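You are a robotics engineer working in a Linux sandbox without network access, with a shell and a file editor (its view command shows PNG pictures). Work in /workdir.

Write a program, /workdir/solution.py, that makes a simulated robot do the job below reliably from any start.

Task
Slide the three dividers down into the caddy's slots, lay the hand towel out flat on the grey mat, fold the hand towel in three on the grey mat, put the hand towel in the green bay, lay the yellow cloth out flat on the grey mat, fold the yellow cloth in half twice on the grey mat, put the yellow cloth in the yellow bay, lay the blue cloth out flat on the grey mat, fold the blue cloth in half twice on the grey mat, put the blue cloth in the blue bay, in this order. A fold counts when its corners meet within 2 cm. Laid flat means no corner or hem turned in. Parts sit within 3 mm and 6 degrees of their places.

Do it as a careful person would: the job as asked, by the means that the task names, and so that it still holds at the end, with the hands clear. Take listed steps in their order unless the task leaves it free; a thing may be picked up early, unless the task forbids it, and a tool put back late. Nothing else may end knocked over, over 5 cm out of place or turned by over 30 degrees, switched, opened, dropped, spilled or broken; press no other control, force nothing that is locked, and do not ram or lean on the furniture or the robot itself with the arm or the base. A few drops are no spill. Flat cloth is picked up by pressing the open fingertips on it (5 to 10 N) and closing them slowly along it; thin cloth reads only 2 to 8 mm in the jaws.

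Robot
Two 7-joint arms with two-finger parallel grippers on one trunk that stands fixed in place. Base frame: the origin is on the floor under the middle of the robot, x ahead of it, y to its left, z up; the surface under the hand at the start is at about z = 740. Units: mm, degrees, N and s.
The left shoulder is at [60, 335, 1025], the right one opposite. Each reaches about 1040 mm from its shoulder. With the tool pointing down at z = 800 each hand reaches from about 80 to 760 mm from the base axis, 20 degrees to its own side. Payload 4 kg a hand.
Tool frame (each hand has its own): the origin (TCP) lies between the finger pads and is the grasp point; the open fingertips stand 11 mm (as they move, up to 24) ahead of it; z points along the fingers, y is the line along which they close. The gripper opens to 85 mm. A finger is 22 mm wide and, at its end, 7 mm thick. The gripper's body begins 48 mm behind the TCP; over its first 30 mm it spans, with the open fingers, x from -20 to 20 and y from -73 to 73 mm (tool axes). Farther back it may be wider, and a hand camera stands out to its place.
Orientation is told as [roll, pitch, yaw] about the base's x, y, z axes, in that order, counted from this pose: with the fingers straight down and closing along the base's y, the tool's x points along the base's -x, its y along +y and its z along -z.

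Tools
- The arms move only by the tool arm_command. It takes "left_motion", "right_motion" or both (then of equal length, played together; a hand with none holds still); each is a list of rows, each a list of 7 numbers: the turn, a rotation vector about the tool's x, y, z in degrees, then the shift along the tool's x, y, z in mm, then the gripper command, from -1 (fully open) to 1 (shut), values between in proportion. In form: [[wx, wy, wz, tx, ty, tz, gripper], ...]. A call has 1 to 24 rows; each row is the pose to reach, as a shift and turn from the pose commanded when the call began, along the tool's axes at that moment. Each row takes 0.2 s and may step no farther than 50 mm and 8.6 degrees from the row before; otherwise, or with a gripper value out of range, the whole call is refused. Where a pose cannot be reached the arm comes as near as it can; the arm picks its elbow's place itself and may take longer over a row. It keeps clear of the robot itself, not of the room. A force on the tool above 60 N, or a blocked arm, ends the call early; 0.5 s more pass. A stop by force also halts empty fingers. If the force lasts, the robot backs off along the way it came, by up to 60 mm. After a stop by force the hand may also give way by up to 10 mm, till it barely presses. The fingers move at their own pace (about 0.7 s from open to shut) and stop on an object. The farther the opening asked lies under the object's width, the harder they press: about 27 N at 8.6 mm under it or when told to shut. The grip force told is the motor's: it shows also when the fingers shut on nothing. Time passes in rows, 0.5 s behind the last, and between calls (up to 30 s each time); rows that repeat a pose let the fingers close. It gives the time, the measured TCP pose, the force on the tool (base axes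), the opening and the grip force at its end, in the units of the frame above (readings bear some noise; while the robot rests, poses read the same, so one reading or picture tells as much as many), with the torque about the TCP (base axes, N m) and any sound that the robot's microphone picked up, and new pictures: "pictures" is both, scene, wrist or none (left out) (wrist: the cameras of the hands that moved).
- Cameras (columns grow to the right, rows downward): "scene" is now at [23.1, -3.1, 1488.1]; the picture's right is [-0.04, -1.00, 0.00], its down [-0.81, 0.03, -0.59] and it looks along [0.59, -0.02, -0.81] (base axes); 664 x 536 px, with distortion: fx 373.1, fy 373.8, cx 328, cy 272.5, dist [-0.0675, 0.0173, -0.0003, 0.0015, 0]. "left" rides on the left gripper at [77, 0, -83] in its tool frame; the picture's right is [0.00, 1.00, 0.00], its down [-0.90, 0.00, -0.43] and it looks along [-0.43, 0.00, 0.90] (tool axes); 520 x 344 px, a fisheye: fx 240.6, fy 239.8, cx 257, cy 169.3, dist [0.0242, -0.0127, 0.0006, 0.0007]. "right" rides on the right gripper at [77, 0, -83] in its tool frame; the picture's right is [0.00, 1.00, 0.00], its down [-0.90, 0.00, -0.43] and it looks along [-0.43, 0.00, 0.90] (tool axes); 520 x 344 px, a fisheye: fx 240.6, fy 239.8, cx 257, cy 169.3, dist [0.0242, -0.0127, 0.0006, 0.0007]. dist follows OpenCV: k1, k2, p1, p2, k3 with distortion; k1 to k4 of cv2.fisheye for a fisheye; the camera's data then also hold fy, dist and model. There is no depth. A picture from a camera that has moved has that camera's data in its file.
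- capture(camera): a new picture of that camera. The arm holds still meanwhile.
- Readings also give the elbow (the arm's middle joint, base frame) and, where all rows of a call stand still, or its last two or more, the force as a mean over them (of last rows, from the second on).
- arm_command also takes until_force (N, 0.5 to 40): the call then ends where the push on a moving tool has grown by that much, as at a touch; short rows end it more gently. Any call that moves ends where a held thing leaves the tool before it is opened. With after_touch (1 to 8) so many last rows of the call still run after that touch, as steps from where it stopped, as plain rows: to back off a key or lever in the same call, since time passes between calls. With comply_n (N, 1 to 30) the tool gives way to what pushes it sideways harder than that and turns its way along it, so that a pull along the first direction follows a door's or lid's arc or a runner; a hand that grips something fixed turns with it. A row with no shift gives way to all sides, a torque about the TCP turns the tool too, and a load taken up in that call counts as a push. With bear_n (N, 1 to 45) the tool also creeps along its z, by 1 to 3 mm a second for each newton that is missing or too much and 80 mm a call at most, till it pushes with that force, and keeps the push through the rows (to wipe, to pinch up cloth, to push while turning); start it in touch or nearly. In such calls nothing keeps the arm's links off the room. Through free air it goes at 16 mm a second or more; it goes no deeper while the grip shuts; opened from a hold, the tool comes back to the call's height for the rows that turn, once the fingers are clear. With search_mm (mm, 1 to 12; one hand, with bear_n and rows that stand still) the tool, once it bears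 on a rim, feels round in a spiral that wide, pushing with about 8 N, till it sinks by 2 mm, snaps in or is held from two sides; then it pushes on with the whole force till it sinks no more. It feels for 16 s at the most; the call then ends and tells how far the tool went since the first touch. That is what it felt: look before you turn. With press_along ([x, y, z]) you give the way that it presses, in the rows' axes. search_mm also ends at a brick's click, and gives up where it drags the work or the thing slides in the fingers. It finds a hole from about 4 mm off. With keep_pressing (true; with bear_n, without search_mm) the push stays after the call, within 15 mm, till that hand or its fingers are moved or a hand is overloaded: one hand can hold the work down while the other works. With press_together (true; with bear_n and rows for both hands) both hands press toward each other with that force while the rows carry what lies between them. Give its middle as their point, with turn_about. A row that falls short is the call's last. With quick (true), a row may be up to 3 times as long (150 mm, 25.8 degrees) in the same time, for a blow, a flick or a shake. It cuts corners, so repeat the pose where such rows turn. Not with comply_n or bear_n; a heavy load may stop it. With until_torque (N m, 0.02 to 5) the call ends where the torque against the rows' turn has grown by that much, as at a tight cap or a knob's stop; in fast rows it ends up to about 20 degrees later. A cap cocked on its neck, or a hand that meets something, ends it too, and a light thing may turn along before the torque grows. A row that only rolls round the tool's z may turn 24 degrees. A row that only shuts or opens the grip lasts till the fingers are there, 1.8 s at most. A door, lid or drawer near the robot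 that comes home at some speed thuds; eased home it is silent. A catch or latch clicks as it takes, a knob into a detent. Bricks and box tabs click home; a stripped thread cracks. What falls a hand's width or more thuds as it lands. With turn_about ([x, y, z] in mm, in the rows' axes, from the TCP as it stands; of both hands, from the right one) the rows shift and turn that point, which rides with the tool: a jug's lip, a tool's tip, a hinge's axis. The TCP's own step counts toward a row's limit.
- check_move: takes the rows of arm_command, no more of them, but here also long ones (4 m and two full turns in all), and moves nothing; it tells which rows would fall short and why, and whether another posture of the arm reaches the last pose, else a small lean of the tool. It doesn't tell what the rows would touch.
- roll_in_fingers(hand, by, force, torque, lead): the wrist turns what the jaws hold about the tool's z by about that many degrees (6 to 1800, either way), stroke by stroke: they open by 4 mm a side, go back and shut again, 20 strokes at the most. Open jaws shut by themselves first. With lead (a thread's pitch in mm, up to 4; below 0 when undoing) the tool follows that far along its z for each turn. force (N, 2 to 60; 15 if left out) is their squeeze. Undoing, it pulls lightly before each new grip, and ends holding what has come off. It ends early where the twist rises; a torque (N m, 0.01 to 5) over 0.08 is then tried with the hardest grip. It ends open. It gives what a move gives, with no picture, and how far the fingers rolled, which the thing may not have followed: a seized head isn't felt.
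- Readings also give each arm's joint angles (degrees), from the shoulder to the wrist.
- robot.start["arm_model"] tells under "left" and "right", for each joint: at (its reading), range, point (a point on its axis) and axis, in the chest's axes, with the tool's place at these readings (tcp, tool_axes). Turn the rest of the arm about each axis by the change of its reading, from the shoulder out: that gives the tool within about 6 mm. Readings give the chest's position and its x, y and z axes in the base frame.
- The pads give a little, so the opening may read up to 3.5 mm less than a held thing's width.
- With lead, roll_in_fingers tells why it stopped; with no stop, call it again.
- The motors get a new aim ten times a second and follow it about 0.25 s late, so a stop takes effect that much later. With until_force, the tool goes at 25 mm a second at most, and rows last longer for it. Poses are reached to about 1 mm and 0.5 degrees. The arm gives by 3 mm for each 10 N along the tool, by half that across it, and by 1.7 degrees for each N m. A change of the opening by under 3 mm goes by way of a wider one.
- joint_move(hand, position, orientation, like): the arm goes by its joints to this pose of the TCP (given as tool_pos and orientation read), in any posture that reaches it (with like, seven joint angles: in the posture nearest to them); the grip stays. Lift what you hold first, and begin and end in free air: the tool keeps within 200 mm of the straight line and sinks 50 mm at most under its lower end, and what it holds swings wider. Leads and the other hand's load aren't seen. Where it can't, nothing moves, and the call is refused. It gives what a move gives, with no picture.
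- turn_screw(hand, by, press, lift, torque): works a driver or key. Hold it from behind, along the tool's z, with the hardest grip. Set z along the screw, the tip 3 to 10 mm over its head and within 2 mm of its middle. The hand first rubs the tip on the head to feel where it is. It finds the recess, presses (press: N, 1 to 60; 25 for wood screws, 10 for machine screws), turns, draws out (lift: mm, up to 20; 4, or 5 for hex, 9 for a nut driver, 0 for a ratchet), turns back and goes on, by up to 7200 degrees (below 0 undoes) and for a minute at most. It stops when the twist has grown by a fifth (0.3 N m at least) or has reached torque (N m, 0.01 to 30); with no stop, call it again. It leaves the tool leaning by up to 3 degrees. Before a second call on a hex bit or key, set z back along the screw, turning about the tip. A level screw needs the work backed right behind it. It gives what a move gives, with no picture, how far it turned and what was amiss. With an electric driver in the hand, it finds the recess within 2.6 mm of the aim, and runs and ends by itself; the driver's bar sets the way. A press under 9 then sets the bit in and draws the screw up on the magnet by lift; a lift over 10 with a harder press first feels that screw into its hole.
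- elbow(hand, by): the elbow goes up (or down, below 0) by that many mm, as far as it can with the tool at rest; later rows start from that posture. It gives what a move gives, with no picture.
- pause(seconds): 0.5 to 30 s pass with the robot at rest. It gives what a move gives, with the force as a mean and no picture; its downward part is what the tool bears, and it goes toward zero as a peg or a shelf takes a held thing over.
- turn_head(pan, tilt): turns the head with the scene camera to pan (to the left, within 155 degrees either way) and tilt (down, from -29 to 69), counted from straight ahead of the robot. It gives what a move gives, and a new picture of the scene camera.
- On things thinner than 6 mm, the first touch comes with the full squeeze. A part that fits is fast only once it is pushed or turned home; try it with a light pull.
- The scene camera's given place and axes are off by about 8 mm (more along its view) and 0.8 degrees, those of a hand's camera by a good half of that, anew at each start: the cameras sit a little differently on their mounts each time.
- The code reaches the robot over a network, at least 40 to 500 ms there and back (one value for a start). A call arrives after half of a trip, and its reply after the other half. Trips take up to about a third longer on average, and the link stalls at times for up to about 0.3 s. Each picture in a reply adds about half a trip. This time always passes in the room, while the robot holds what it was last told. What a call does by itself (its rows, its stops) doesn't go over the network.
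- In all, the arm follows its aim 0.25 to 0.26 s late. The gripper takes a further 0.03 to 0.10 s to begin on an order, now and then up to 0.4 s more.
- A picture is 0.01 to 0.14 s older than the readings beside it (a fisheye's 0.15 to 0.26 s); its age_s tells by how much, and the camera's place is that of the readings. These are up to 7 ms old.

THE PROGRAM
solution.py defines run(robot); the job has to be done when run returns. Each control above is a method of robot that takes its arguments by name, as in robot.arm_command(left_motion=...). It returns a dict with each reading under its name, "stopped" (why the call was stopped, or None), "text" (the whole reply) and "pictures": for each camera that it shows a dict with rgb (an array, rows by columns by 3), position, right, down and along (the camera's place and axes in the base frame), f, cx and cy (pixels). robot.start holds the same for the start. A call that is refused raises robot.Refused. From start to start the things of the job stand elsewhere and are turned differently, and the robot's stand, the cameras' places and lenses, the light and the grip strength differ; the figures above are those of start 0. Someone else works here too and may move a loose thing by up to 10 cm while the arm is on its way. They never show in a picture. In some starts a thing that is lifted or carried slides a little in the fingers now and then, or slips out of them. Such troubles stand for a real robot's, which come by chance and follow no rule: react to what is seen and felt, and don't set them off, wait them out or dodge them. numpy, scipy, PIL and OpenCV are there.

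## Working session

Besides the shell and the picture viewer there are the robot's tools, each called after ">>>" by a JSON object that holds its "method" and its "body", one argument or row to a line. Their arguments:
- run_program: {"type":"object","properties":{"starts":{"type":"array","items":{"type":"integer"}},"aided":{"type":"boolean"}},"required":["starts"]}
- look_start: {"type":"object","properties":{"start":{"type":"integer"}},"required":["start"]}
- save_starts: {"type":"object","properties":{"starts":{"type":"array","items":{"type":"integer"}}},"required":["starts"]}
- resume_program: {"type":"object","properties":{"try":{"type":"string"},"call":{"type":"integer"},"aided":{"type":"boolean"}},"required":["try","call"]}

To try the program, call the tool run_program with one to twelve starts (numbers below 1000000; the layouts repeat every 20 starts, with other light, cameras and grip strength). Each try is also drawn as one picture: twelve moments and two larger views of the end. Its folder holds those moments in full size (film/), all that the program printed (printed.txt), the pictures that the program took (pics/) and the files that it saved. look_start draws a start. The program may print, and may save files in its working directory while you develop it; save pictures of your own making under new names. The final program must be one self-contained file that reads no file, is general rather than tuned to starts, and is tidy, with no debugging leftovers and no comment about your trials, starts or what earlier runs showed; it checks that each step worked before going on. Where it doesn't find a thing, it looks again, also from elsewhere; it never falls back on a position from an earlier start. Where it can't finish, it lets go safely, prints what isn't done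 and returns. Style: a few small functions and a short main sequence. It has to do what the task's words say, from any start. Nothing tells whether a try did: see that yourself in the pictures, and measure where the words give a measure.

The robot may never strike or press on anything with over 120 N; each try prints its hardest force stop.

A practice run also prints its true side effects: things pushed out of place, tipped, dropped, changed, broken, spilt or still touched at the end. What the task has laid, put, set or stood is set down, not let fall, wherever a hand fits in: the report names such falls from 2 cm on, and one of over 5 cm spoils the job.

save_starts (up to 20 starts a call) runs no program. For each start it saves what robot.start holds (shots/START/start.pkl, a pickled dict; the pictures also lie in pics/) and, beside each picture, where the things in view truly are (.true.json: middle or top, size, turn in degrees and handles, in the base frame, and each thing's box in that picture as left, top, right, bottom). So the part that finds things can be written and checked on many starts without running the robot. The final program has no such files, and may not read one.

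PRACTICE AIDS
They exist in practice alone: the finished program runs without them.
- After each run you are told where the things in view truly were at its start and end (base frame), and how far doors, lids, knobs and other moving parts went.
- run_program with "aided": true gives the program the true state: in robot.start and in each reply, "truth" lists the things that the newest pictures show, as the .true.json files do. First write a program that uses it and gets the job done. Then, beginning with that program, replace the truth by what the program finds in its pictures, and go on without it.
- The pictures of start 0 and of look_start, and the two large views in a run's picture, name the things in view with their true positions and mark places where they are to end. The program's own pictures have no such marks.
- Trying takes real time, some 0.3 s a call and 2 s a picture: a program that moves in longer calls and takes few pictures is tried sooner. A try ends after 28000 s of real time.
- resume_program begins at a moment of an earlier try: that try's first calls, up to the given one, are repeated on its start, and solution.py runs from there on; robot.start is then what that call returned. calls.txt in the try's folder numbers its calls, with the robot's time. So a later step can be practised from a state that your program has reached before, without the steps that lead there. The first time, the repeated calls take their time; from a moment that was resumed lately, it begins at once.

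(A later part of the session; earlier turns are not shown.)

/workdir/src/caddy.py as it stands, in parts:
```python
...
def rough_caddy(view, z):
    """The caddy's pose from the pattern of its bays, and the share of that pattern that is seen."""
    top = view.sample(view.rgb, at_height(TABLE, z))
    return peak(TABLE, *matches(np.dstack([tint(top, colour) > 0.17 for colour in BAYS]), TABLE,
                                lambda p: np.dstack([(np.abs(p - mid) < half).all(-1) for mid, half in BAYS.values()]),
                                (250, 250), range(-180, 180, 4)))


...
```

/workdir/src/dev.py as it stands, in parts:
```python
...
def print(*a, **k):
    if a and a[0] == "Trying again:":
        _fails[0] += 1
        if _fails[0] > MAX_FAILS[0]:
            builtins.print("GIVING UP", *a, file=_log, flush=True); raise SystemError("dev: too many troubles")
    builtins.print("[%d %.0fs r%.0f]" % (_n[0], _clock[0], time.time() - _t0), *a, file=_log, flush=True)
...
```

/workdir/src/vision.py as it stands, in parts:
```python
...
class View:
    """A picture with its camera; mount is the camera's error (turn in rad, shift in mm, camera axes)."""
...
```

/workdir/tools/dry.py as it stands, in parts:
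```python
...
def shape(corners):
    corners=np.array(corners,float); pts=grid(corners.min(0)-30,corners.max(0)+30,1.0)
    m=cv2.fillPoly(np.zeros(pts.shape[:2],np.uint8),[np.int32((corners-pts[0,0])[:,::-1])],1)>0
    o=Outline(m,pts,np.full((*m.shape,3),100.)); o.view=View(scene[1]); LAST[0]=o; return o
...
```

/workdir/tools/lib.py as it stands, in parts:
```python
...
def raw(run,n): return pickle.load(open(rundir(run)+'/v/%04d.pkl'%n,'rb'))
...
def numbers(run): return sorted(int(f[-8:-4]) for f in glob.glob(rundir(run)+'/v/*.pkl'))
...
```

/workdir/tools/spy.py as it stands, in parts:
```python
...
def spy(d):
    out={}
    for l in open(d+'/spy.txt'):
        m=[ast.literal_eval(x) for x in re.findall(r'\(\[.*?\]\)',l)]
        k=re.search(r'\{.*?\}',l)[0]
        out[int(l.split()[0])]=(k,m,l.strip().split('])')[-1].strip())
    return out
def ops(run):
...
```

```bash
cd /workdir && cat src/vision.py; cat tools/spy.py tools/seq.py tools/inbay.py tools/lib.py; cat /tmp/g1.py
```

```text
# ---------------------------------------------------------------- pictures

AXES = ("right", "down", "along")


class View:
    """A picture with its camera; mount is the camera's error (turn in rad, shift in mm, camera axes)."""

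    def __init__(self, picture, mount=np.zeros(6)):
        self.rgb = picture["rgb"]
        axes = np.column_stack([picture[k] for k in AXES])
        self.axes = axes @ Rotation.from_rotvec(mount[:3]).as_matrix()
        self.origin = np.asarray(picture["position"]) + axes @ mount[3:]
        self.focal = np.array([picture["f"], picture.get("fy", picture["f"])])
        self.centre = np.array([picture["cx"], picture["cy"]])
        self.dist = np.asarray(picture.get("dist", np.zeros(5)), float)
        self.fisheye = picture.get("model") == "fisheye"
        rows, columns = np.indices(self.rgb.shape[:2])
        aside, below = np.abs(columns - self.centre[0]), rows - self.centre[1]
        inside = (np.hypot(aside, below) < 250) & (below < np.where(aside < 62, 140, np.clip(aside - 80, 32, 85)))
        self.clear = np.float32(inside | (not self.fisheye))    # 0 where a hand's open fingers or the lens's rim show

    def project(self, points):
        """Pixels of base-frame points; those behind the camera land far outside the picture."""
        q = (np.asarray(points, float) - self.origin) @ self.axes
        if self.fisheye:
            r = np.hypot(q[..., 0], q[..., 1]) + 1e-9
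            a = np.arctan2(r, q[..., 2])
            bent = a * np.polyval([*self.dist[3::-1], 1], np.minimum(a, 1.4) ** 2)
            flat = q[..., :2] * (bent / r)[..., None]
        else:
            k1, k2, p1, p2, k3 = self.dist
            x, y = np.moveaxis(q[..., :2] / np.maximum(q[..., 2:], 1e-3), -1, 0)
            s = np.minimum(x * x + y * y, 3.0)
            gain = 1 + s * (k1 + s * (k2 + s * k3))
            flat = np.stack([x * gain + 2 * p1 * x * y + p2 * (s + 2 * x * x),
                             y * gain + 2 * p2 * x * y + p1 * (s + 2 * y * y)], -1)
        return np.clip(flat * self.focal + self.centre, -1e4, 1e4)

    def rays(self, pixels):
        flat = ((np.asarray(pixels, float) - self.centre) / self.focal).reshape(-1, 1, 2)
        undo = cv2.fisheye.undistortPoints if self.fisheye else cv2.undistortPoints
        flat = undo(flat, np.eye(3), self.dist).reshape(-1, 2)
        rays = np.column_stack([flat, np.ones(len(flat))]) @ self.axes.T
        return (rays / np.linalg.norm(rays, axis=1, keepdims=True)).reshape(*np.shape(pixels)[:-1], 3)

    def on_level(self, pixels, z):
        rays = self.rays(pixels)
        return self.origin + rays * ((z - self.origin[2]) / rays[..., 2:])

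    def sample(self, image, points, outside=0):
        """The values of image, a picture of this camera, at a grid of base-frame points."""
        pixels = self.project(points).astype(np.float32)
        return cv2.remap(image, pixels[..., 0], pixels[..., 1], cv2.INTER_LINEAR, borderValue=outside)


def tint(rgb, colour):
    """How strongly each pixel has this colour: 0 or less for grey, over 0.2 for a bay or a cloth."""
    r, g, b = np.moveaxis(rgb.astype(np.float32), -1, 0)
    lead = {"green": g - np.maximum(r, b), "blue": np.minimum(b - g, (b - r) / 2),
            "yellow": (np.minimum(r, g) - b - 1.5 * np.abs(r - g)) * 0.8}[colour]
    return lead / (np.maximum(np.maximum(r, g), b) + 8)


def hues(rgb):
    """Each pixel's red and blue against its green, which light and shade leave as they are."""
    logs = np.log(rgb + np.float32(4))
    return logs[..., ::2] - logs[..., 1:2]


def lightness(rgb):
    """Brightness, in which the bays' colours count about as light as the mat."""
    return (rgb * np.float32([1.3, 1.15, 1.0])).max(-1) + 1


def darkness(light, cell):
    """By what share each point of a picture with cells so large is darker than what lies round it."""
    return 1 - light / ndimage.grey_closing(light, int(48 / cell))


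def matches(image, points, pattern, reach, yaws):
    """At each of a grid of points: how well pattern (weights over its own plane) fits the image, and at which yaw."""
    cell = points[1, 0, 0] - points[0, 0, 0]
    rim = np.round(np.asarray(reach) / cell).astype(int)
    padded = cv2.copyMakeBorder(image.astype(np.float32), rim[0], rim[0], rim[1], rim[1], cv2.BORDER_CONSTANT)
    around = grid(-rim * cell, rim * cell, cell)
    scores, turns = np.full(points.shape[:2], -np.inf), np.zeros(points.shape[:2])
    for yaw in yaws:
        weights = pattern(local([0, 0, yaw], around)).astype(np.float32)
        score = cv2.matchTemplate(padded, weights, cv2.TM_CCORR) / weights.clip(0).sum()
        turns[score > scores] = yaw
        scores = np.maximum(scores, score)
    return scores, turns


def peak(points, scores, turns):
    spot = np.unravel_index(scores.argmax(), scores.shape)
    return np.array([*points[spot], turns[spot]]), scores[spot]


def lookup(image, points, spots):
    """The values at spots of an image that lies over a grid of points."""
    index = (np.asarray(spots) - points[0, 0]) / (points[1, 0, 0] - points[0, 0, 0])
    return ndimage.map_coordinates(image, np.moveaxis(index, -1, 0), np.float32, order=1, mode="nearest")


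def fit_box(image, points, pose, half, give=(0, 0)):
    """Refines the pose of a box that is 1 in the image; a half size may change where give is 1.

    Returns the pose, the half sizes and the contrast across the outline.
    """
    def contrast(x):
        border = outline * (half + give * x[3:])
        inner, outer = (lookup(smooth, points, placed(x[:3], border + k * normals)) for k in (-1.3 * cell, 1.3 * cell))
        return np.mean(inner - outer)

    long, short = np.linspace(-0.94, 0.94, 24), np.linspace(-0.6, 0.6, 8)
    outline = np.array([(u, k) for k in (-1, 1) for u in long] + [(k, v) for k in (-1, 1) for v in short])
    normals = np.trunc(outline)
    smooth, cell = ndimage.gaussian_filter(image, 0.9), points[1, 0, 0] - points[0, 0, 0]
    x = np.array([*pose, 0, 0])
    for step in (3.0, 1.0):
        simplex = x + step * np.vstack([np.zeros(5), np.diag([1, 1, 0.6, 1, 1])])
        x = minimize(lambda x: -contrast(x), x, method="Nelder-Mead", options={"initial_simplex": simplex}).x
    return x[:3], half + give * x[3:], contrast(x)
import re,glob,ast
def spy(d):
    out={}
    for l in open(d+'/spy.txt'):
        m=[ast.literal_eval(x) for x in re.findall(r'\(\[.*?\]\)',l)]
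        k=re.search(r'\{.*?\}',l)[0]
        out[int(l.split()[0])]=(k,m,l.strip().split('])')[-1].strip())
    return out
def ops(run):
    for d in sorted(glob.glob('/workdir/runs/%s_start*'%run)):
        S=spy(d); L=open(d+'/log.txt').read().split('\n'); col=''; before=''
        for i,l in enumerate(L):
            m=re.search(r'SEEN (\w+)',l)
            if m: col=m[1]; before=l
            m=re.match(r'\[(\d+) .*PINCH (.*?) (\{.*)',l)
            if m:
                nxt=next((x for x in L[i+1:] if 'SEEN' in x or 'INBAY' in x),'')
                yield d[-3:],int(m[1]),col,m[2],ast.literal_eval(m[3]),S,before,nxt
import sys,re,glob
run=sys.argv[1]; only=sys.argv[2:]
for d in sorted(glob.glob('/workdir/runs/%s_start*'%run)):
    if only and d.split('start')[-1] not in only: continue
    out=[]; col=None
    for l in open(d+'/log.txt'):
        t=re.match(r'\[(\d+) (\d+)s',l)
        if not t: continue
        if 'DIVIDERS' in l: out.append('DIV%s@%s'%('' if 'DONE' in l else 'FAIL',t[2]))
        m=re.search(r'SEEN (\w+) after (.*?) \[(.*?)\] misfit ([\d.]+) share ([\d.]+)',l)
        if m:
            if m[1]!=col: col=m[1]; out.append('\n   %s@%s'%(col,t[2]))
            sh=float(m[5]); s=[float(x) for x in m[3].split()]
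            if m[2][:1]=='R': out.append('<%s>'%m[2][2:])
            out.append('%d'%round(100*sh)+('/%.0f'%float(m[4]) if sh>0.93 else '')+('[%.0f %.0f %.0f %.0f/%.0f]'%(*s,float(m[4])) if m[2][:1] in ('F','S') else ''))
        m=re.search(r'PINCH (.*?) \{(.*)',l)
        if m: out.append(('.' if m[2].count(':')==1 else ':') if m[1]=='spread' else '<%s>'%m[1].replace('sp ',''))
        if 'Trying again' in l: out.append('!'+l.split('again: ')[1].strip().replace('the ','').replace(' ','_')[:14])
        if 'FLAT' in l: out.append('FLAT')
        if 'STOWED' in l: out.append(('NOT' if 'NOT' in l else '')+'STOWED@'+t[2])
    print(d.split('start')[-1],' '.join(out).replace(' . ','.').replace(' : ',':').replace(' <','<').replace('> ','>'))
import re,sys
exec(open('/workdir/tools/lib.py').read())
def cases(run):
    for d in sorted(glob.glob('/workdir/runs/%s_start*'%run)):
        name=d.split('/')[-1]; first={}; last=None
        for l in open(d+'/log.txt'):
            m=re.match(r'\[(\d+) .*BAYVIEW (\w+) \[(.*)\]',l)
            if m:
                last=(int(m[1]),np.array(m[3].split(),float)); first.setdefault(m[2],last)
            m=re.match(r'\[(\d+) .*INBAY (\w+)',l)
            if m: yield name,m[2],first[m[2]],last
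def views(name,first,last):
    out=[]
    for n,pose in (first,last):
        out.append((load(name,n),pose))
    return out
import glob, pickle, os
for f in ['base','vision','rig','caddy','dividers','sight','cloth']:
    if os.path.exists(f'/workdir/src/{f}.py'): exec(open(f'/workdir/src/{f}.py').read())
np.set_printoptions(suppress=True,precision=1,linewidth=200)
def rundir(r): return '/workdir/runs/'+r if '_' in r else glob.glob('/workdir/runs/'+r+'*')[0]
def raw(run,n): return pickle.load(open(rundir(run)+'/v/%04d.pkl'%n,'rb'))
def load(run,n):
    cam,p,m,*_=raw(run,n); return View(p,m)
def numbers(run): return sorted(int(f[-8:-4]) for f in glob.glob(rundir(run)+'/v/*.pkl'))
def room_of(run):
    d, mounts, seats, opening = pickle.load(open(next(p for p in (rundir(run)+'/state_survey.pkl','/workdir/runs/020'+run[3:]+'/state_survey.pkl') if os.path.exists(p)),'rb'))
    room = Room(None); room.__dict__.update(d); return room
import sys
exec(open('/workdir/tools/inbay.py').read())
tiles=[]; prev=None
for name,colour,first,last in [c for r in sys.argv[1:] for c in cases(r)]:
    if colour=='green': continue
    if prev and prev[0]==name and last[0]-prev[1]<14: continue
    room=room_of(name); (e,pe),(v,pv)=views(name,first,last); room.empty={colour:(e,pe)}; room.caddy=pv
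    view_bay=lambda room,colour: v
    o=trace_in_bay(room,colour)
    if not o: continue
    prev=(name,last[0])
    c=placed(pv,BAYS[colour][0]); points=grid(c-100,c+100,0.7)
    im=v.sample(v.rgb,at_height(points,room.mat+12))
    for q in o.rim[::8]:
        i=np.int32(((q-points[0,0])/0.7).round())
        if (i>=0).all() and (i<im.shape[0]).all(): im[tuple(i)]=(255,0,0)
    t=np.ascontiguousarray(im[::-1,::-1]); cv2.putText(t,name[-3:]+':%d'%last[0],(3,15),0,0.5,(255,0,0),1)
    tiles.append(t)
print(len(tiles))
tiles+=[tiles[0]*0]*(-len(tiles)%5)
cv2.imwrite('/workdir/view/m.png',np.vstack([np.hstack(tiles[i:i+5]) for i in range(0,len(tiles),5)])[...,::-1])
```

```bash
cd /workdir && python3 tools/seq.py 022 523 519 && tail -25 runs/022_start523/log.txt | cut -c1-260; ls runs/022_start523 runs/022_start523/film; grep -n "STOP\|hard" runs/022_start519/log.txt | cut -c1-300
```

```text
519 
   blue@14 21.34:64:99/3<F1>50[122 242 123 244/3]<F2>26[120 122 125 124/3]<S S>26[120 123 125 126/3]<S N>24[110 113 117 139/15]<S U>24[115 119 119 128/14]<S U>29[160 126 142 109/24]:25:36.38.38.57:98/3<F1>51[122 244 122 248/4]<F2>25[124 121 116 125/4]<S T>25[152 104 144 96/15].34.36.!something_hard 26.35.33:60:85:96/17<A>98/6<F1>50[121 247 123 244/6]<F2>26[123 123 122 125/2]<S N>26[126 122 123 130/5]<S S>
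523 
   blue@14 21.29:42:69:76:99/7<F1>50[121 247 122 244/5]<F2>26[121 124 122 127/4]<S S>26[121 124 122 127/4]<S S>26[124 123 123 129/8]<S U>28[148 82 151 151/24]:49:48:!cloth_is_not_i 43:63:95/6<A>96/5<F1>50[119 246 124 244/11].!cloth_is_not_i 26.47.56:52:62:94/9<s>94/6<A>99/6<F1>49[125 249 114 244/9].!cloth_is_not_i 48 .
[284 694s r1497] Trying again: the cloth is not in the fingers
[289 704s r1512] SEEN blue after spread [110.1 127.9 123.2 154.4] misfit 22.3 share 0.263 at [416.  32.] seams 0.191 lacks [3, 12, 22, 14]
[296 721s r1546] PINCH spread {'left': ([376.0, 23.0, -4.0, -325.0], 2.9)}
[303 740s r1609] SEEN blue after spread [136.4 176.2 180.6 170.9] misfit 11.3 share 0.466 at [430. 277.] seams 0.182 lacks [4, 1, 9, 6]
[309 756s r1646] PINCH spread {'left': ([397.0, 222.0, 0.0, -196.0], 2.9)}
[315 770s r1680] SEEN blue after spread [265.9 177.6 168.1 145.6] misfit 15.0 share 0.56 at [465. 251.] seams 0.090 lacks [12, 3, 6, 15]
[322 786s r1715] PINCH spread {'right': ([473.0, 143.0, 4.0, -78.0], 2.8), 'left': ([420.0, 353.0, 4.0, -66.0], 4.4)}
[332 815s r1799] SEEN blue after spread [172.4 242.3 120.3 192.9] misfit 27.4 share 0.521 at [407. 166.] seams 0.109 lacks [6, 2, 27, 9]
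[338 828s r1827] PINCH spread {'left': ([373.0, 237.0, 4.0, -108.0], 1.2), 'right': ([335.0, 118.0, 4.0, -99.0], 4.5)}
[340 832s r1838] CLASH -3 {'left': ([427.0, 288.0, 1060.0, -0.0, -14.0, -108.0], [474.0, 133.0, 775.0, -37.0, -19.0, -180.0]), 'right': ([384.0, 154.0, 1059.0, 0.0, 8.0, -108.0], [341.0, 130.0, 773.0, -48.0, 6.0, -180.0])}
[348 853s r1887] SEEN blue after spread [254.2 160.7 237.1 141.5] misfit 15.1 share 0.619 at [386. 234.] seams 0.028 lacks [14, 0, 8, 2]
[355 872s r1922] PINCH spread {'right': ([428.0, 143.0, 4.0, 100.0], 2.3), 'left': ([390.0, 340.0, 4.0, 106.0], 3.9)}
[364 897s r1978] SEEN blue after spread [231.3 236.4 234.8 243.1] misfit 8.7 share 0.938 at [404. 206.] seams 0.022 lacks [9, 1, 1, 5]
[373 914s r2005] SEEN blue after R s [231.9 236.4 235.2 243. ] misfit 6.3 share 0.939 at [405. 206.] seams 0.023 lacks [5, 1, 2, 5]
[381 936s r2041] PINCH sp A {'right': ([470.0, 104.0, 4.0, 88.0], 3.0), 'left': ([478.0, 301.0, 4.0, 88.0], 2.8)}
[383 940s r2054] CLASH -4 {'right': ([400.0, 115.0, 1060.0, -0.0, -0.0, 88.0], [506.0, 126.0, 774.0, -45.0, 0.0, 180.0]), 'left': ([408.0, 324.0, 1060.0, -0.0, 0.0, 88.0], [304.0, 126.0, 774.0, -45.0, 0.0, 180.0])}
[390 961s r2104] SEEN blue after sp A [242.4 241.9 246.8 240.8] misfit 6.3 share 0.988 at [408. 224.] seams 0.014 lacks [6, 5, 6, 5]
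[396 980s r2145] PINCH F1 {'left': ([514.0, 222.0, 0.0, -181.0], 2.5), 'right': ([302.0, 225.0, 0.0, -1.0], 2.7)}
[402 994s r2178] SEEN blue after F1 [124.7 248.7 114.  243.8] misfit 9.1 share 0.494 at [404. 175.] seams 0.075 lacks [2, 2, 9, 6]
[409 1009s r2203] STOP stopped in row 3 (left hand): the held thing left the tool; the commanded pose is now the measured one
[409 1009s r2203] PINCH spread {'left': ([321.0, 184.0, 0.0, -305.0], 0.0)}
[409 1009s r2203] Trying again: the cloth is not in the fingers
[415 1021s r2218] SEEN blue after spread [120.8 251.1 117.4 228.7] misfit 11.0 share 0.478 at [402. 173.] seams 0.068 lacks [2, 4, 11, 4]
[421 1038s r2249] PINCH spread {'left': ([326.0, 179.0, 0.0, -306.0], 3.5)}
[425 1054s r2283] time up
runs/022_start523:
calls.txt
film
film.png
log.txt
o
pics
printed.txt
solution.py
spy.txt
stack.txt
v

runs/022_start523/film:
00_0s.png
01_39s.png
02_92s.png
03_139s.png
04_206s.png
05_304s.png
06_410s.png
07_550s.png
08_678s.png
09_780s.png
10_965s.png
11_1054s.png
11:[65 175s r312] STOP stopped in row 1 (left hand): the held thing left the tool; the commanded pose is now the measured one
55:[257 621s r1331] STOP stopped in row 1 (left hand): the held thing left the tool; the commanded pose is now the measured one
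68:[311 749s r1689] STOP stopped in row 1 (left hand): the force on the tool passed its limit at 60 N (the readings are from after the stop); the commanded pose is now the measured one
71:[319 763s r1740] Trying again: something hard lies between the fingers
87:[435 1072s r2361] STOP stopped in row 1 (left hand): the held thing left the tool; the commanded pose is now the measured one
```

```bash
cd /workdir && cat > /tmp/f2.py <<'E'
exec(open('/workdir/tools/spy.py').read())
import numpy as np
for run in ('020','021','022'):
    rows=[]
    for st,n,col,tag,p,S,before,nxt in ops(run):
        if tag=='F2':
            m=re.search(r'after (.*?) \[(.*?)\] misfit ([\d.]+) share ([\d.]+).*seams ([\d.]+)',nxt)
            if not m: continue
            s=np.array(m[2].split(),float)
            ok=(np.abs(s-120.5).max()<12) and float(m[3])<10 and float(m[5])<0.027
            rows.append((st,n,p['left'][1],p['right'][1],ok,s,float(m[3]),float(m[5])))
    print(run,len(rows),'ok',sum(r[4] for r in rows),'left<3.9',sum(r[2]<3.9 for r in rows),'right<3.9',sum(r[3]<3.9 for r in rows))
    if run=='022':
        for r in rows: print(r)
E
python3 /tmp/f2.py
```

```text
020 33 ok 23 left<3.9 6 right<3.9 9
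021 41 ok 27 left<3.9 8 right<3.9 11
022 27 ok 14 left<3.9 13 right<3.9 12
('513', 76, 6.3, 4.9, True, array([125.1, 128.4, 123.7, 123.2]), 8.6, 0.014)
('513', 215, 6.0, 3.3, True, array([121.2, 124.8, 122.6, 125.2]), 5.7, 0.013)
('513', 428, 3.0, 3.2, np.False_, array([124.1, 126.6, 123.9, 133.6]), 5.5, 0.014)
('514', 78, 3.2, 3.0, True, array([127.4, 125.8, 123. , 129.8]), 3.9, 0.011)
('514', 204, 4.8, 0.0, np.False_, array([116.4, 223.3, 119.1, 210.7]), 8.1, 0.149)
('514', 363, 4.6, 3.5, True, array([123. , 125.7, 121.5, 124.4]), 5.0, 0.009)
('515', 92, 4.1, 3.2, np.False_, array([122.9, 124.2, 121.1, 136.2]), 6.5, 0.014)
('515', 288, 2.2, 3.9, False, array([128.9, 129.4, 121.3, 129.5]), 21.2, 0.021)
('516', 113, 3.9, 3.8, np.False_, array([120.7, 127.3, 122.3, 135.5]), 9.2, 0.009)
('516', 192, 1.8, 3.2, np.False_, array([130.1, 112.7, 134.1, 113.3]), 27.8, 0.1)
('517', 123, 6.4, 6.4, True, array([120.6, 124.1, 123.9, 123.3]), 3.5, 0.014)
('517', 417, 3.0, 4.1, np.False_, array([123.8, 130.5, 132.5, 112.6]), 6.2, 0.014)
('518', 106, 5.6, 4.6, True, array([120. , 127.7, 128.5, 123.9]), 3.3, 0.011)
('518', 359, 3.7, 3.6, False, array([128.8, 129.9, 123.7, 131.5]), 12.5, 0.011)
('519', 71, 6.6, 4.0, True, array([120. , 122. , 124.9, 124.1]), 3.2, 0.014)
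('519', 263, 3.2, 4.5, True, array([124. , 121.1, 116.5, 125.2]), 3.8, 0.012)
('519', 441, 5.8, 3.4, True, array([122.9, 123.3, 122.5, 124.6]), 2.0, 0.013)
('520', 285, 3.0, 4.9, np.False_, array([126.9, 127.4, 122.9, 133. ]), 8.6, 0.011)
('520', 408, 3.4, 4.7, np.False_, array([117.7, 126.6, 122.4, 139.6]), 8.3, 0.017)
('521', 92, 2.7, 3.8, np.False_, array([124.4, 133. , 127.6, 137.1]), 13.5, 0.015)
('521', 278, 2.9, 4.9, True, array([124.7, 120.5, 122.2, 128.8]), 4.8, 0.015)
('522', 133, 7.4, 4.0, True, array([121.3, 124. , 124.3, 126. ]), 3.2, 0.012)
('522', 277, 5.4, 6.2, True, array([118. , 125.4, 127.8, 122.2]), 3.8, 0.012)
('523', 106, 6.7, 3.4, True, array([121.4, 123.8, 122.2, 126.6]), 4.5, 0.012)
('524', 132, 3.0, 3.9, True, array([122.5, 126.2, 121.5, 131.8]), 9.1, 0.013)
('524', 264, 3.8, 4.2, np.False_, array([122.2, 124.8, 122.4, 137.5]), 13.1, 0.013)
('524', 402, 4.0, 4.0, np.False_, array([124.5, 118.6, 119.4, 144.8]), 6.2, 0.041)
```

```bash
cd /workdir && tail -12 runs/022_start523/spy.txt | cut -c1-330; python3 - <<'E'
import cv2,numpy as np,glob
fs=sorted(glob.glob('/workdir/runs/022_start523/film/*'))
ims=[cv2.imread(f) for f in (fs[0],fs[4],fs[7],fs[9],fs[10],fs[11])]
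print(ims[0].shape)
ims=[cv2.resize(i,None,fx=480/i.shape[1],fy=480/i.shape[1]) for i in ims]
cv2.imwrite('/workdir/view/m.png',np.vstack([np.hstack(ims[:3]),np.hstack(ims[3:])]))
E
```

```text
412 arm_command {'left_motion': 13, 'right_motion': 13} 1015.8 ([330.4, 561.4, 1021.1], [0.1, 0.0, 130.0], [1.6, 0.8, 1.1], 84.9, 0.1, [-20.7, 8.4, 23.2, 102.7, -3.5, 69.7, 94.9]) ([380.1, -399.8, 1019.1], [0.2, 0.2, -110.2], [-0.4, 0.5, 0.5], 85.2, 0.2, [-11.2, 4.6, 1.6, 106.9, -0.3, 68.3, 82.7]) None
414 arm_command {'left_motion': 13, 'right_motion': 13} 1020.6 ([383.3, 232.2, 964.4], [0.0, 9.8, 105.1], [-0.1, 0.2, -0.7], 84.9, 0.1, [6.7, 7.0, -1.8, 116.4, -11.0, 53.2, 72.8]) ([368.6, -215.3, 965.9], [-0.4, 0.1, -29.9], [-0.4, 0.8, 0.5], 85.2, 0.1, [4.6, 9.7, -18.2, 112.5, 3.8, 58.7, 125.5]) None
416 arm_command {'left_motion': 9, 'right_motion': 9} 1023.8 ([326.4, 177.6, 829.3], [0.1, 0.0, 53.5], [-0.1, -1.0, -0.3], 50.2, 0.0, [23.5, 22.4, -7.6, 129.3, 6.0, 28.8, 90.6]) ([369.9, -215.6, 965.1], [0.0, 0.3, -30.0], [0.1, -0.6, 0.3], 50.3, 0.0, [4.1, 9.7, -18.1, 112.6, 3.3, 58.3, 126.3]) None
417 arm_command {'left_motion': 2} 1025.0 ([325.0, 179.9, 790.3], [0.2, 0.0, 53.6], [-0.7, -0.3, -0.4], 50.2, 0.0, [24.7, 28.5, -5.9, 131.8, 8.1, 20.2, 88.9]) None
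418 arm_command {'left_motion': 6, 'until_force': 5} 1026.9 ([325.5, 179.4, 764.7], [-0.3, -0.2, 53.6], [0.0, -0.4, 0.4], 50.2, 0.0, [26.5, 32.8, -3.9, 133.1, 9.5, 14.1, 87.4]) None
419 arm_command {'left_motion': 4, 'bear_n': 10} 1028.5 ([326.2, 179.3, 762.8], [0.0, -0.2, 53.6], [-0.2, 0.5, 11.3], 50.7, 2.3, [26.6, 33.2, -3.9, 132.8, 9.6, 14.2, 87.3]) None
420 arm_command {'left_motion': 12, 'bear_n': 10} 1036.6 ([325.4, 179.0, 766.5], [-0.6, 0.1, 53.2], [-0.5, 0.4, 7.9], 4.1, 10.4, [25.6, 32.5, -4.8, 133.3, 9.9, 13.9, 87.6]) None
421 arm_command {'left_motion': 3} 1037.9 ([325.5, 179.7, 776.5], [-0.7, 0.1, 53.3], [0.1, 0.2, 0.7], 3.5, 8.7, [24.8, 30.7, -5.6, 133.1, 9.7, 15.9, 87.8]) None
422 arm_command {'left_motion': 24} 1043.7 ([381.1, 115.0, 1099.4], [3.1, -0.3, 138.1], [0.0, -0.9, 0.0], 3.5, 7.9, [24.0, 11.0, -9.1, 84.6, -1.3, 85.3, 9.1]) None
423 arm_command {'left_motion': 24} 1050.0 ([406.8, 438.4, 780.1], [29.9, 0.3, 179.8], [-0.6, -0.5, -0.6], 3.0, 7.6, [-33.2, 43.8, 6.1, 109.3, -35.2, 52.6, 66.7]) None
424 arm_command {'left_motion': 2} 1051.5 ([406.9, 438.4, 780.1], [29.9, 0.3, 179.8], [-1.2, 0.7, 0.6], 30.4, 0.1, [-33.2, 43.8, 6.1, 109.3, -35.2, 52.6, 66.7]) None
425 arm_command {'left_motion': 5} 1054.0 ([407.4, 461.8, 868.1], [29.9, 0.3, 179.8], [0.0, -0.7, -0.3], 30.4, 0.0, [-32.8, 34.8, 10.1, 103.7, -30.2, 66.7, 60.8]) None
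(400, 640, 3)
```

View /workdir/view/m.png

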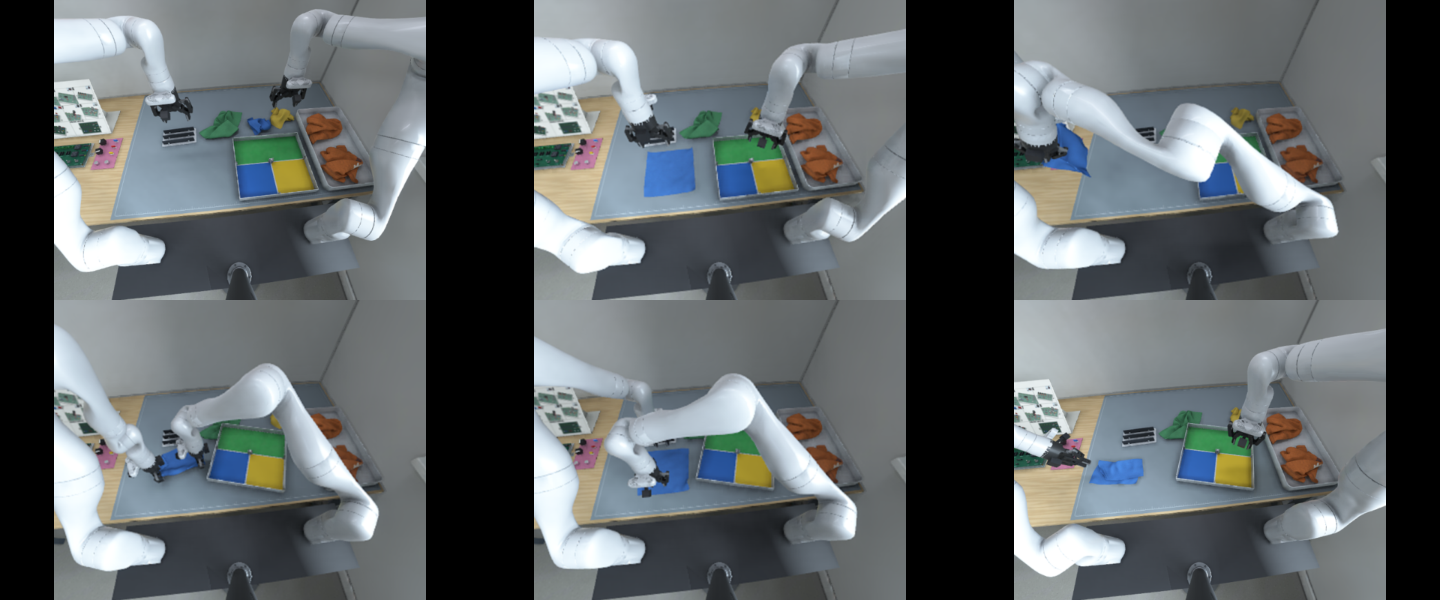

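```bash
cd /workdir && cat runs/022_start523/printed.txt | head; cat > /tmp/c1.py <<'E'
exec(open('/workdir/tools/lib.py').read())
run='022_start523'
for n in numbers(run):
    cam,p,m,last,op=raw(run,n)
    if cam=='scene':
        pose,share=rough_caddy(View(p,m),745)
        print(n,round(last['clock']),pose,round(share,2))
E
python3 /tmp/c1.py; grep -n "\[2[2-9][0-9] \|\[3[0-2][0-9] " runs/022_start523/log.txt | cut -c1-200
```

```text
4 9 [ 390. -215.    0.] 0.95
126 310 [ 390. -215.    0.] 0.9
143 346 [ 390. -215.    0.] 0.9
159 388 [ 390. -215.    0.] 0.9
213 520 [ 390. -215.    0.] 0.95
287 699 [ 390. -215.    0.] 0.95
413 1016 [ 455. -155.  -16.] 0.97
44:[222 542s r1170] PINCH spread {'right': ([354.0, 120.0, 4.0, -107.0], 6.4), 'left': ([402.0, 281.0, 4.0, -103.0], 2.7)}
45:[224 546s r1184] CLASH -5 {'right': ([381.0, 136.0, 1061.0, 0.0, 2.0, -107.0], [321.0, 105.0, 774.0, -45.0, 2.0, -180.0]), 'left': ([431.0, 306.0, 1060.0, -0.0, -6.0, -107.0], [490.0, 106.0, 774.0,
46:[234 569s r1234] SEEN blue after spread [221.9 199.3 139.8 223.7] misfit 18.1 share 0.633 at [416. 189.] seams 0.127 lacks [3, 9, 7, 12]
47:[241 588s r1269] PINCH spread {'right': ([516.0, 187.0, 4.0, 148.0], 3.0), 'left': ([371.0, 248.0, 4.0, 173.0], 2.9)}
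48:[241 588s r1269] CLASH -4 {'right': ([515.0, 181.0, 770.0, 3.0, -2.0, 149.0], [459.0, 165.0, 1060.0, -1.0, -12.0, 135.0]), 'left': ([370.0, 248.0, 775.0, 4.0, 7.0, 174.0], [356.0, 271.0, 1060.0, 4.
49:[243 594s r1287] CLASH -1 {'right': ([470.0, 154.0, 1060.0, -1.0, -11.0, 135.0], [491.0, 106.0, 774.0, -45.0, -4.0, 180.0]), 'left': ([346.0, 283.0, 1060.0, 5.0, -7.0, 135.0], [320.0, 105.0, 774.0,
50:[249 610s r1323] SEEN blue after spread [218.5 250.1 247.6 238.6] misfit 6.0 share 0.952 at [374. 167.] seams 0.034 lacks [1, 6, 2, 2]
51:[256 625s r1347] PINCH sp A {'left': ([462.0, 249.0, 4.0, -171.0], 3.0), 'right': ([264.0, 217.0, -4.0, -351.0], 2.4)}
52:[265 644s r1394] SEEN blue after sp A [240.2 233.8 246.  239.4] misfit 4.8 share 0.964 at [403. 204.] seams 0.020 lacks [5, 2, 5, 2]
53:[272 661s r1422] PINCH F1 {'left': ([506.0, 202.0, 0.0, -181.0], 2.3), 'right': ([299.0, 205.0, 0.0, -1.0], 2.3)}
54:[277 673s r1448] SEEN blue after F1 [118.9 245.8 124.  244.5] misfit 11.3 share 0.499 at [406. 149.] seams 0.083 lacks [11, 9, 4, 6]
55:[283 690s r1485] PINCH spread {'left': ([486.0, 179.0, 0.0, 141.0], 1.3)}
56:[284 694s r1497] STOP stopped in row 16 (left hand): the held thing left the tool; the commanded pose is now the measured one
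57:[284 694s r1497] Trying again: the cloth is not in the fingers
58:[289 704s r1512] SEEN blue after spread [110.1 127.9 123.2 154.4] misfit 22.3 share 0.263 at [416.  32.] seams 0.191 lacks [3, 12, 22, 14]
59:[296 721s r1546] PINCH spread {'left': ([376.0, 23.0, -4.0, -325.0], 2.9)}
60:[303 740s r1609] SEEN blue after spread [136.4 176.2 180.6 170.9] misfit 11.3 share 0.466 at [430. 277.] seams 0.182 lacks [4, 1, 9, 6]
61:[309 756s r1646] PINCH spread {'left': ([397.0, 222.0, 0.0, -196.0], 2.9)}
62:[315 770s r1680] SEEN blue after spread [265.9 177.6 168.1 145.6] misfit 15.0 share 0.56 at [465. 251.] seams 0.090 lacks [12, 3, 6, 15]
63:[322 786s r1715] PINCH spread {'right': ([473.0, 143.0, 4.0, -78.0], 2.8), 'left': ([420.0, 353.0, 4.0, -66.0], 4.4)}
```

```bash
cd /workdir && awk '$1>=288 && $1<=303' runs/022_start523/spy.txt | sed -E 's/, \[[-0-9., ]{30,}\]\)/)/g' | cut -c1-250; cat tools/pv.py; python3 tools/pv.py 022_start523 2 0.9 287-315
```

```text
288 arm_command {'left_motion': 13, 'right_motion': 13} 704.1 ([364.0, 62.4, 967.6], [0.0, 10.2, 150.1], [0.2, -0.2, 0.1], 85.1, 0.0) ([371.8, -215.2, 965.3], [-0.3, 0.1, -30.2], [-0.5, -0.4, 0.5], 85.1, 0.0) None
290 arm_command {'left_motion': 18, 'right_motion': 18} 709.4 ([357.7, 49.2, 826.5], [-3.8, 0.3, 35.2], [0.3, 0.7, 1.0], 58.6, 0.0) ([378.8, -400.0, 1019.0], [0.0, 0.2, -110.1], [-0.2, 0.1, -0.8], 57.8, 0.1) None
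291 elbow {'hand': 'left', 'by': 25.11335576906299} 711.0 ([357.8, 49.6, 826.4], [-3.9, 0.3, 35.3], [0.2, -0.2, -0.6], 58.6, 0.1) None
292 arm_command {'left_motion': 2} 712.1 ([358.0, 48.3, 786.7], [-4.2, 0.0, 35.4], [0.4, 0.1, 0.4], 58.6, 0.0) None
293 arm_command {'left_motion': 5, 'until_force': 5} 713.9 ([358.5, 47.7, 764.5], [-3.9, -0.4, 35.4], [0.4, -0.1, 0.8], 58.6, 0.4) None
294 arm_command {'left_motion': 4, 'bear_n': 10} 715.5 ([358.9, 47.6, 762.8], [-3.7, -0.4, 35.4], [-1.3, 2.2, 9.6], 59.0, 3.3) None
295 arm_command {'left_motion': 13, 'bear_n': 10} 718.8 ([375.6, 25.0, 767.1], [-4.0, 0.0, 35.4], [-1.1, 3.4, 9.9], 7.2, 17.6) None
296 arm_command {'left_motion': 3} 720.7 ([375.0, 24.5, 775.4], [-3.8, 0.1, 35.4], [-0.3, -0.3, 0.5], 2.9, 43.8) None
297 arm_command {'left_motion': 17} 724.9 ([399.1, 15.7, 1106.0], [-0.3, -0.3, 83.5], [-0.6, 0.1, -3.8], 2.9, 43.7) None
298 arm_command {'left_motion': 16} 728.9 ([450.2, 8.4, 1089.3], [9.2, -0.1, -179.9], [0.1, 0.9, -4.8], 2.9, 44.3) None
299 arm_command {'left_motion': 16} 732.8 ([449.9, 356.9, 779.8], [29.8, 0.1, 179.9], [0.1, 0.1, 2.2], 2.9, 44.5) None
300 arm_command {'left_motion': 2} 734.1 ([449.9, 356.7, 778.6], [29.8, 0.1, 179.9], [1.1, 1.1, -0.6], 30.3, 0.0) None
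301 arm_command {'left_motion': 5} 735.9 ([450.1, 382.3, 869.4], [29.7, 0.2, 179.9], [-0.1, -0.5, 0.2], 30.3, 0.1) None
302 arm_command {'left_motion': 13, 'right_motion': 13} 739.7 ([383.1, 222.8, 966.6], [0.2, 10.0, 180.0], [0.2, -0.6, 0.8], 85.4, 0.2) ([369.6, -215.4, 965.9], [-0.1, 0.1, -30.1], [0.8, 0.8, -0.1], 85.2, 0.0) None
import sys, cv2, numpy as np, pickle, glob
# usage: pv.py run cols scale n1 n2 ... | a-b   -> view/m.png
run=glob.glob('/workdir/runs/'+sys.argv[1]+'*')[0] if not sys.argv[1].startswith('/') else sys.argv[1]
if '_' in sys.argv[1]: run='/workdir/runs/'+sys.argv[1]
cols, sc = int(sys.argv[2]), float(sys.argv[3])
have=sorted(int(f[-8:-4]) for f in glob.glob(run+'/v/*.pkl'))
ns=[]
for a in sys.argv[4:]:
    if '-' in a: lo,hi=map(int,a.split('-')); ns+=[n for n in have if lo<=n<=hi]
    else: ns.append(int(a))
ims=[]
for n in ns:
    cam,p,*_=pickle.load(open(run+'/v/%04d.pkl'%n,'rb'))
    im=p['rgb'][:,:,::-1]
    if cam=='scene': im=im[60:404,0:520]
    im=cv2.resize(im,None,fx=sc,fy=sc,interpolation=cv2.INTER_CUBIC if sc>1 else cv2.INTER_AREA).copy()
    cv2.putText(im,'%d %s'%(n,cam[0]),(4,14),0,0.5,(0,0,255),1); ims.append(im)
H,W=ims[0].shape[:2]; rows=(len(ims)+cols-1)//cols
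M=np.zeros((H*rows,W*cols,3),np.uint8)
for k,i in enumerate(ims): M[(k//cols)*H:(k//cols+1)*H,(k%cols)*W:(k%cols+1)*W]=i
cv2.imwrite('/workdir/view/m.png',M)
```

View /workdir/view/m.png

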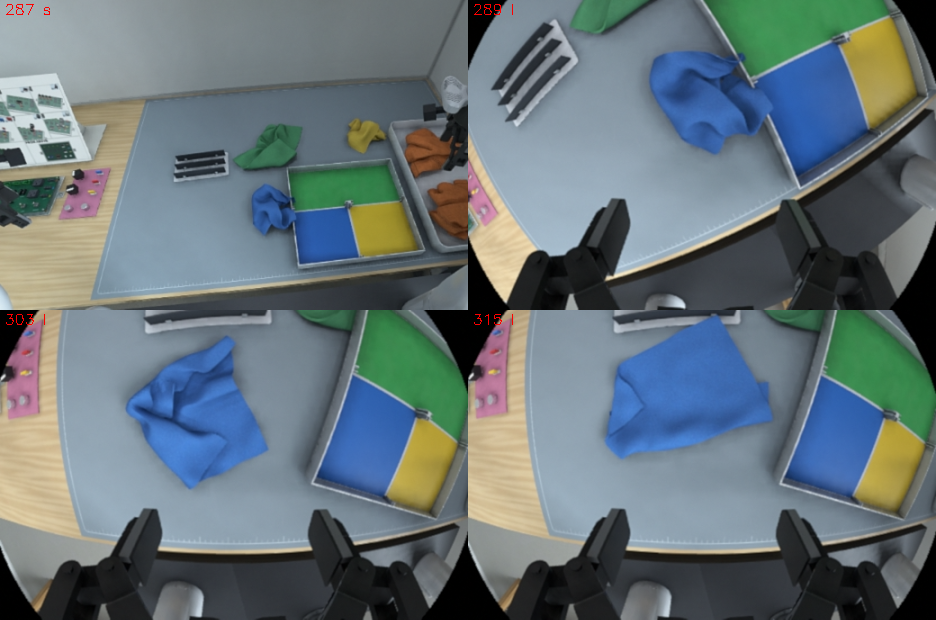

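```bash
cd /workdir && awk '$1>=305 && $1<=322' runs/022_start519/spy.txt | sed -E 's/, \[[-0-9., ]{30,}\]\)/)/g' | cut -c1-230; sed -n 62,74p runs/022_start519/log.txt | cut -c1-200; python3 tools/pv.py 022_start519 2 0.9 300-326
```

```text
305 arm_command {'left_motion': 5, 'until_force': 5} 733.1 ([468.0, 183.8, 763.1], [-3.9, 0.1, 146.9], [-0.5, -0.9, 0.3], 58.5, 0.1) None
306 arm_command {'left_motion': 4, 'bear_n': 10} 734.7 ([467.4, 182.1, 760.1], [-3.4, 0.0, 147.0], [-3.9, -0.1, 10.3], 59.5, 2.9) None
307 arm_command {'left_motion': 13, 'bear_n': 10} 738.2 ([484.8, 205.5, 765.2], [-4.1, 0.3, 147.0], [-1.4, -1.9, 9.0], 1.7, 7.3) None
308 arm_command {'left_motion': 3} 739.6 ([485.0, 207.5, 772.3], [-4.0, 0.0, 147.2], [0.1, -0.4, -0.5], 1.7, 6.9) None
309 arm_command {'left_motion': 16} 743.7 ([402.1, 42.0, 1090.9], [9.0, 0.2, 179.9], [-0.3, 0.1, -1.3], 1.7, 7.5) None
310 arm_command {'left_motion': 15} 747.5 ([404.8, 393.6, 780.2], [30.0, -0.1, -179.7], [0.0, -0.3, 0.2], 2.4, 6.9) None
311 arm_command {'left_motion': 2} 748.6 ([405.0, 392.7, 779.4], [31.7, 0.4, 179.8], [1.3, -5.2, -3.0], 12.2, 16.8) stopped in row 1 (left hand): the force on the tool passed its limit at 60 N (the readings are from after the stop
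312 arm_command {'left_motion': 5} 750.4 ([405.2, 416.7, 870.5], [32.8, 0.5, -178.1], [0.7, 0.0, 0.8], 31.5, 0.0) None
313 arm_command {'left_motion': 6, 'right_motion': 6} 752.8 ([375.5, 252.7, 971.6], [0.1, -0.3, 178.8], [-0.2, 0.7, 0.7], 35.2, 0.0) ([369.9, -215.4, 965.7], [-0.1, 0.1, -30.3], [0.0, -0.9, -0.5], 85.2, 0.0) None
315 arm_command {'left_motion': 5, 'right_motion': 5} 755.8 ([389.7, 212.7, 825.4], [-4.1, -0.2, 175.5], [-0.2, 0.8, 0.2], 36.0, 0.1) ([369.7, -215.1, 964.9], [0.1, -0.3, -29.7], [-0.3, 0.0, -1.1], 58.2, 0.0) None
316 arm_command {'left_motion': 2} 757.0 ([393.1, 210.3, 788.3], [-4.2, 0.1, 174.9], [0.6, 0.0, -0.4], 36.4, 0.1) None
317 arm_command {'left_motion': 6, 'until_force': 5} 759.0 ([392.1, 209.0, 764.2], [-4.1, 0.1, 174.9], [-0.2, 0.0, 1.6], 36.4, 0.1) None
318 arm_command {'left_motion': 4, 'bear_n': 10} 760.7 ([392.6, 209.8, 761.8], [-4.1, 0.0, 174.9], [-2.5, -2.0, 9.3], 36.9, 0.0) None
319 arm_command {'left_motion': 9, 'bear_n': 10} 763.3 ([395.3, 227.0, 762.2], [-4.1, -0.1, 174.8], [-0.6, -3.0, 9.5], 35.9, 16.0) None
320 arm_command {'left_motion': 2} 769.3 ([395.2, 227.6, 761.4], [-4.4, -0.1, 174.9], [0.5, -3.1, 8.2], 38.1, 0.1) None
321 arm_command {'left_motion': 3} 770.9 ([395.0, 225.0, 849.0], [-4.3, 0.2, 174.9], [-0.9, -0.9, 0.0], 38.1, 0.2) None
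322 arm_command {'left_motion': 13, 'right_motion': 13} 774.9 ([341.4, 554.7, 1032.4], [-1.3, -1.6, 130.9], [1.3, -0.3, 0.2], 39.8, 0.0) ([381.5, -398.2, 1018.8], [-0.1, 0.3, -109.7], [0.1, -0.3, 0.8], 85.3, 0.2) None
[290 698s r1551] SEEN blue after S T [152.3 104.5 144.1  96.5] misfit 14.8 share 0.25 at [426. 188.] seams 0.080 lacks [5, 15, 12, 8]
[290 698s r1551] CHANGE 28.5
[290 698s r1551] RESULT T 0 {'cl': 278, 'dl': 280, 'ds': 281, 'el': 284, 'gl': 287}
[296 713s r1593] PINCH spread {'left': ([435.0, 223.0, 0.0, 135.0], 4.6)}
[302 727s r1634] SEEN blue after spread [231.1 104.7 214.4  79.3] misfit 22.7 share 0.342 at [442. 287.] seams 0.096 lacks [23, 22, 15, 5]
[308 740s r1659] PINCH spread {'left': ([486.0, 211.0, -4.0, -213.0], 1.7)}
[311 749s r1689] STOP stopped in row 1 (left hand): the force on the tool passed its limit at 60 N (the readings are from after the stop); the commanded pose is now the measured one
[314 753s r1706] SEEN blue after spread [182.3 103.2 109.  247.9] misfit 47.1 share 0.355 at [307. 254.] seams 0.166 lacks [8, 22, 5, 10]
[319 763s r1740] PINCH spread {'left': ([395.0, 238.0, -4.0, -185.0], 35.9)}
[319 763s r1740] Trying again: something hard lies between the fingers
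[327 782s r1795] SEEN blue after spread [142.6 240.3 348.8 137.2] misfit 138.3 share 0.256 at [256. 533.] seams 0.075 lacks [1, 23, 138, 6]
[333 796s r1828] PINCH spread {'left': ([333.0, 530.0, -4.0, -63.0], 1.9)}
[340 813s r1872] SEEN blue after spread [104.3 136.4 170.2 157.6] misfit 44.9 share 0.346 at [407. 325.] seams 0.103 lacks [14, 13, 1, 9]
```

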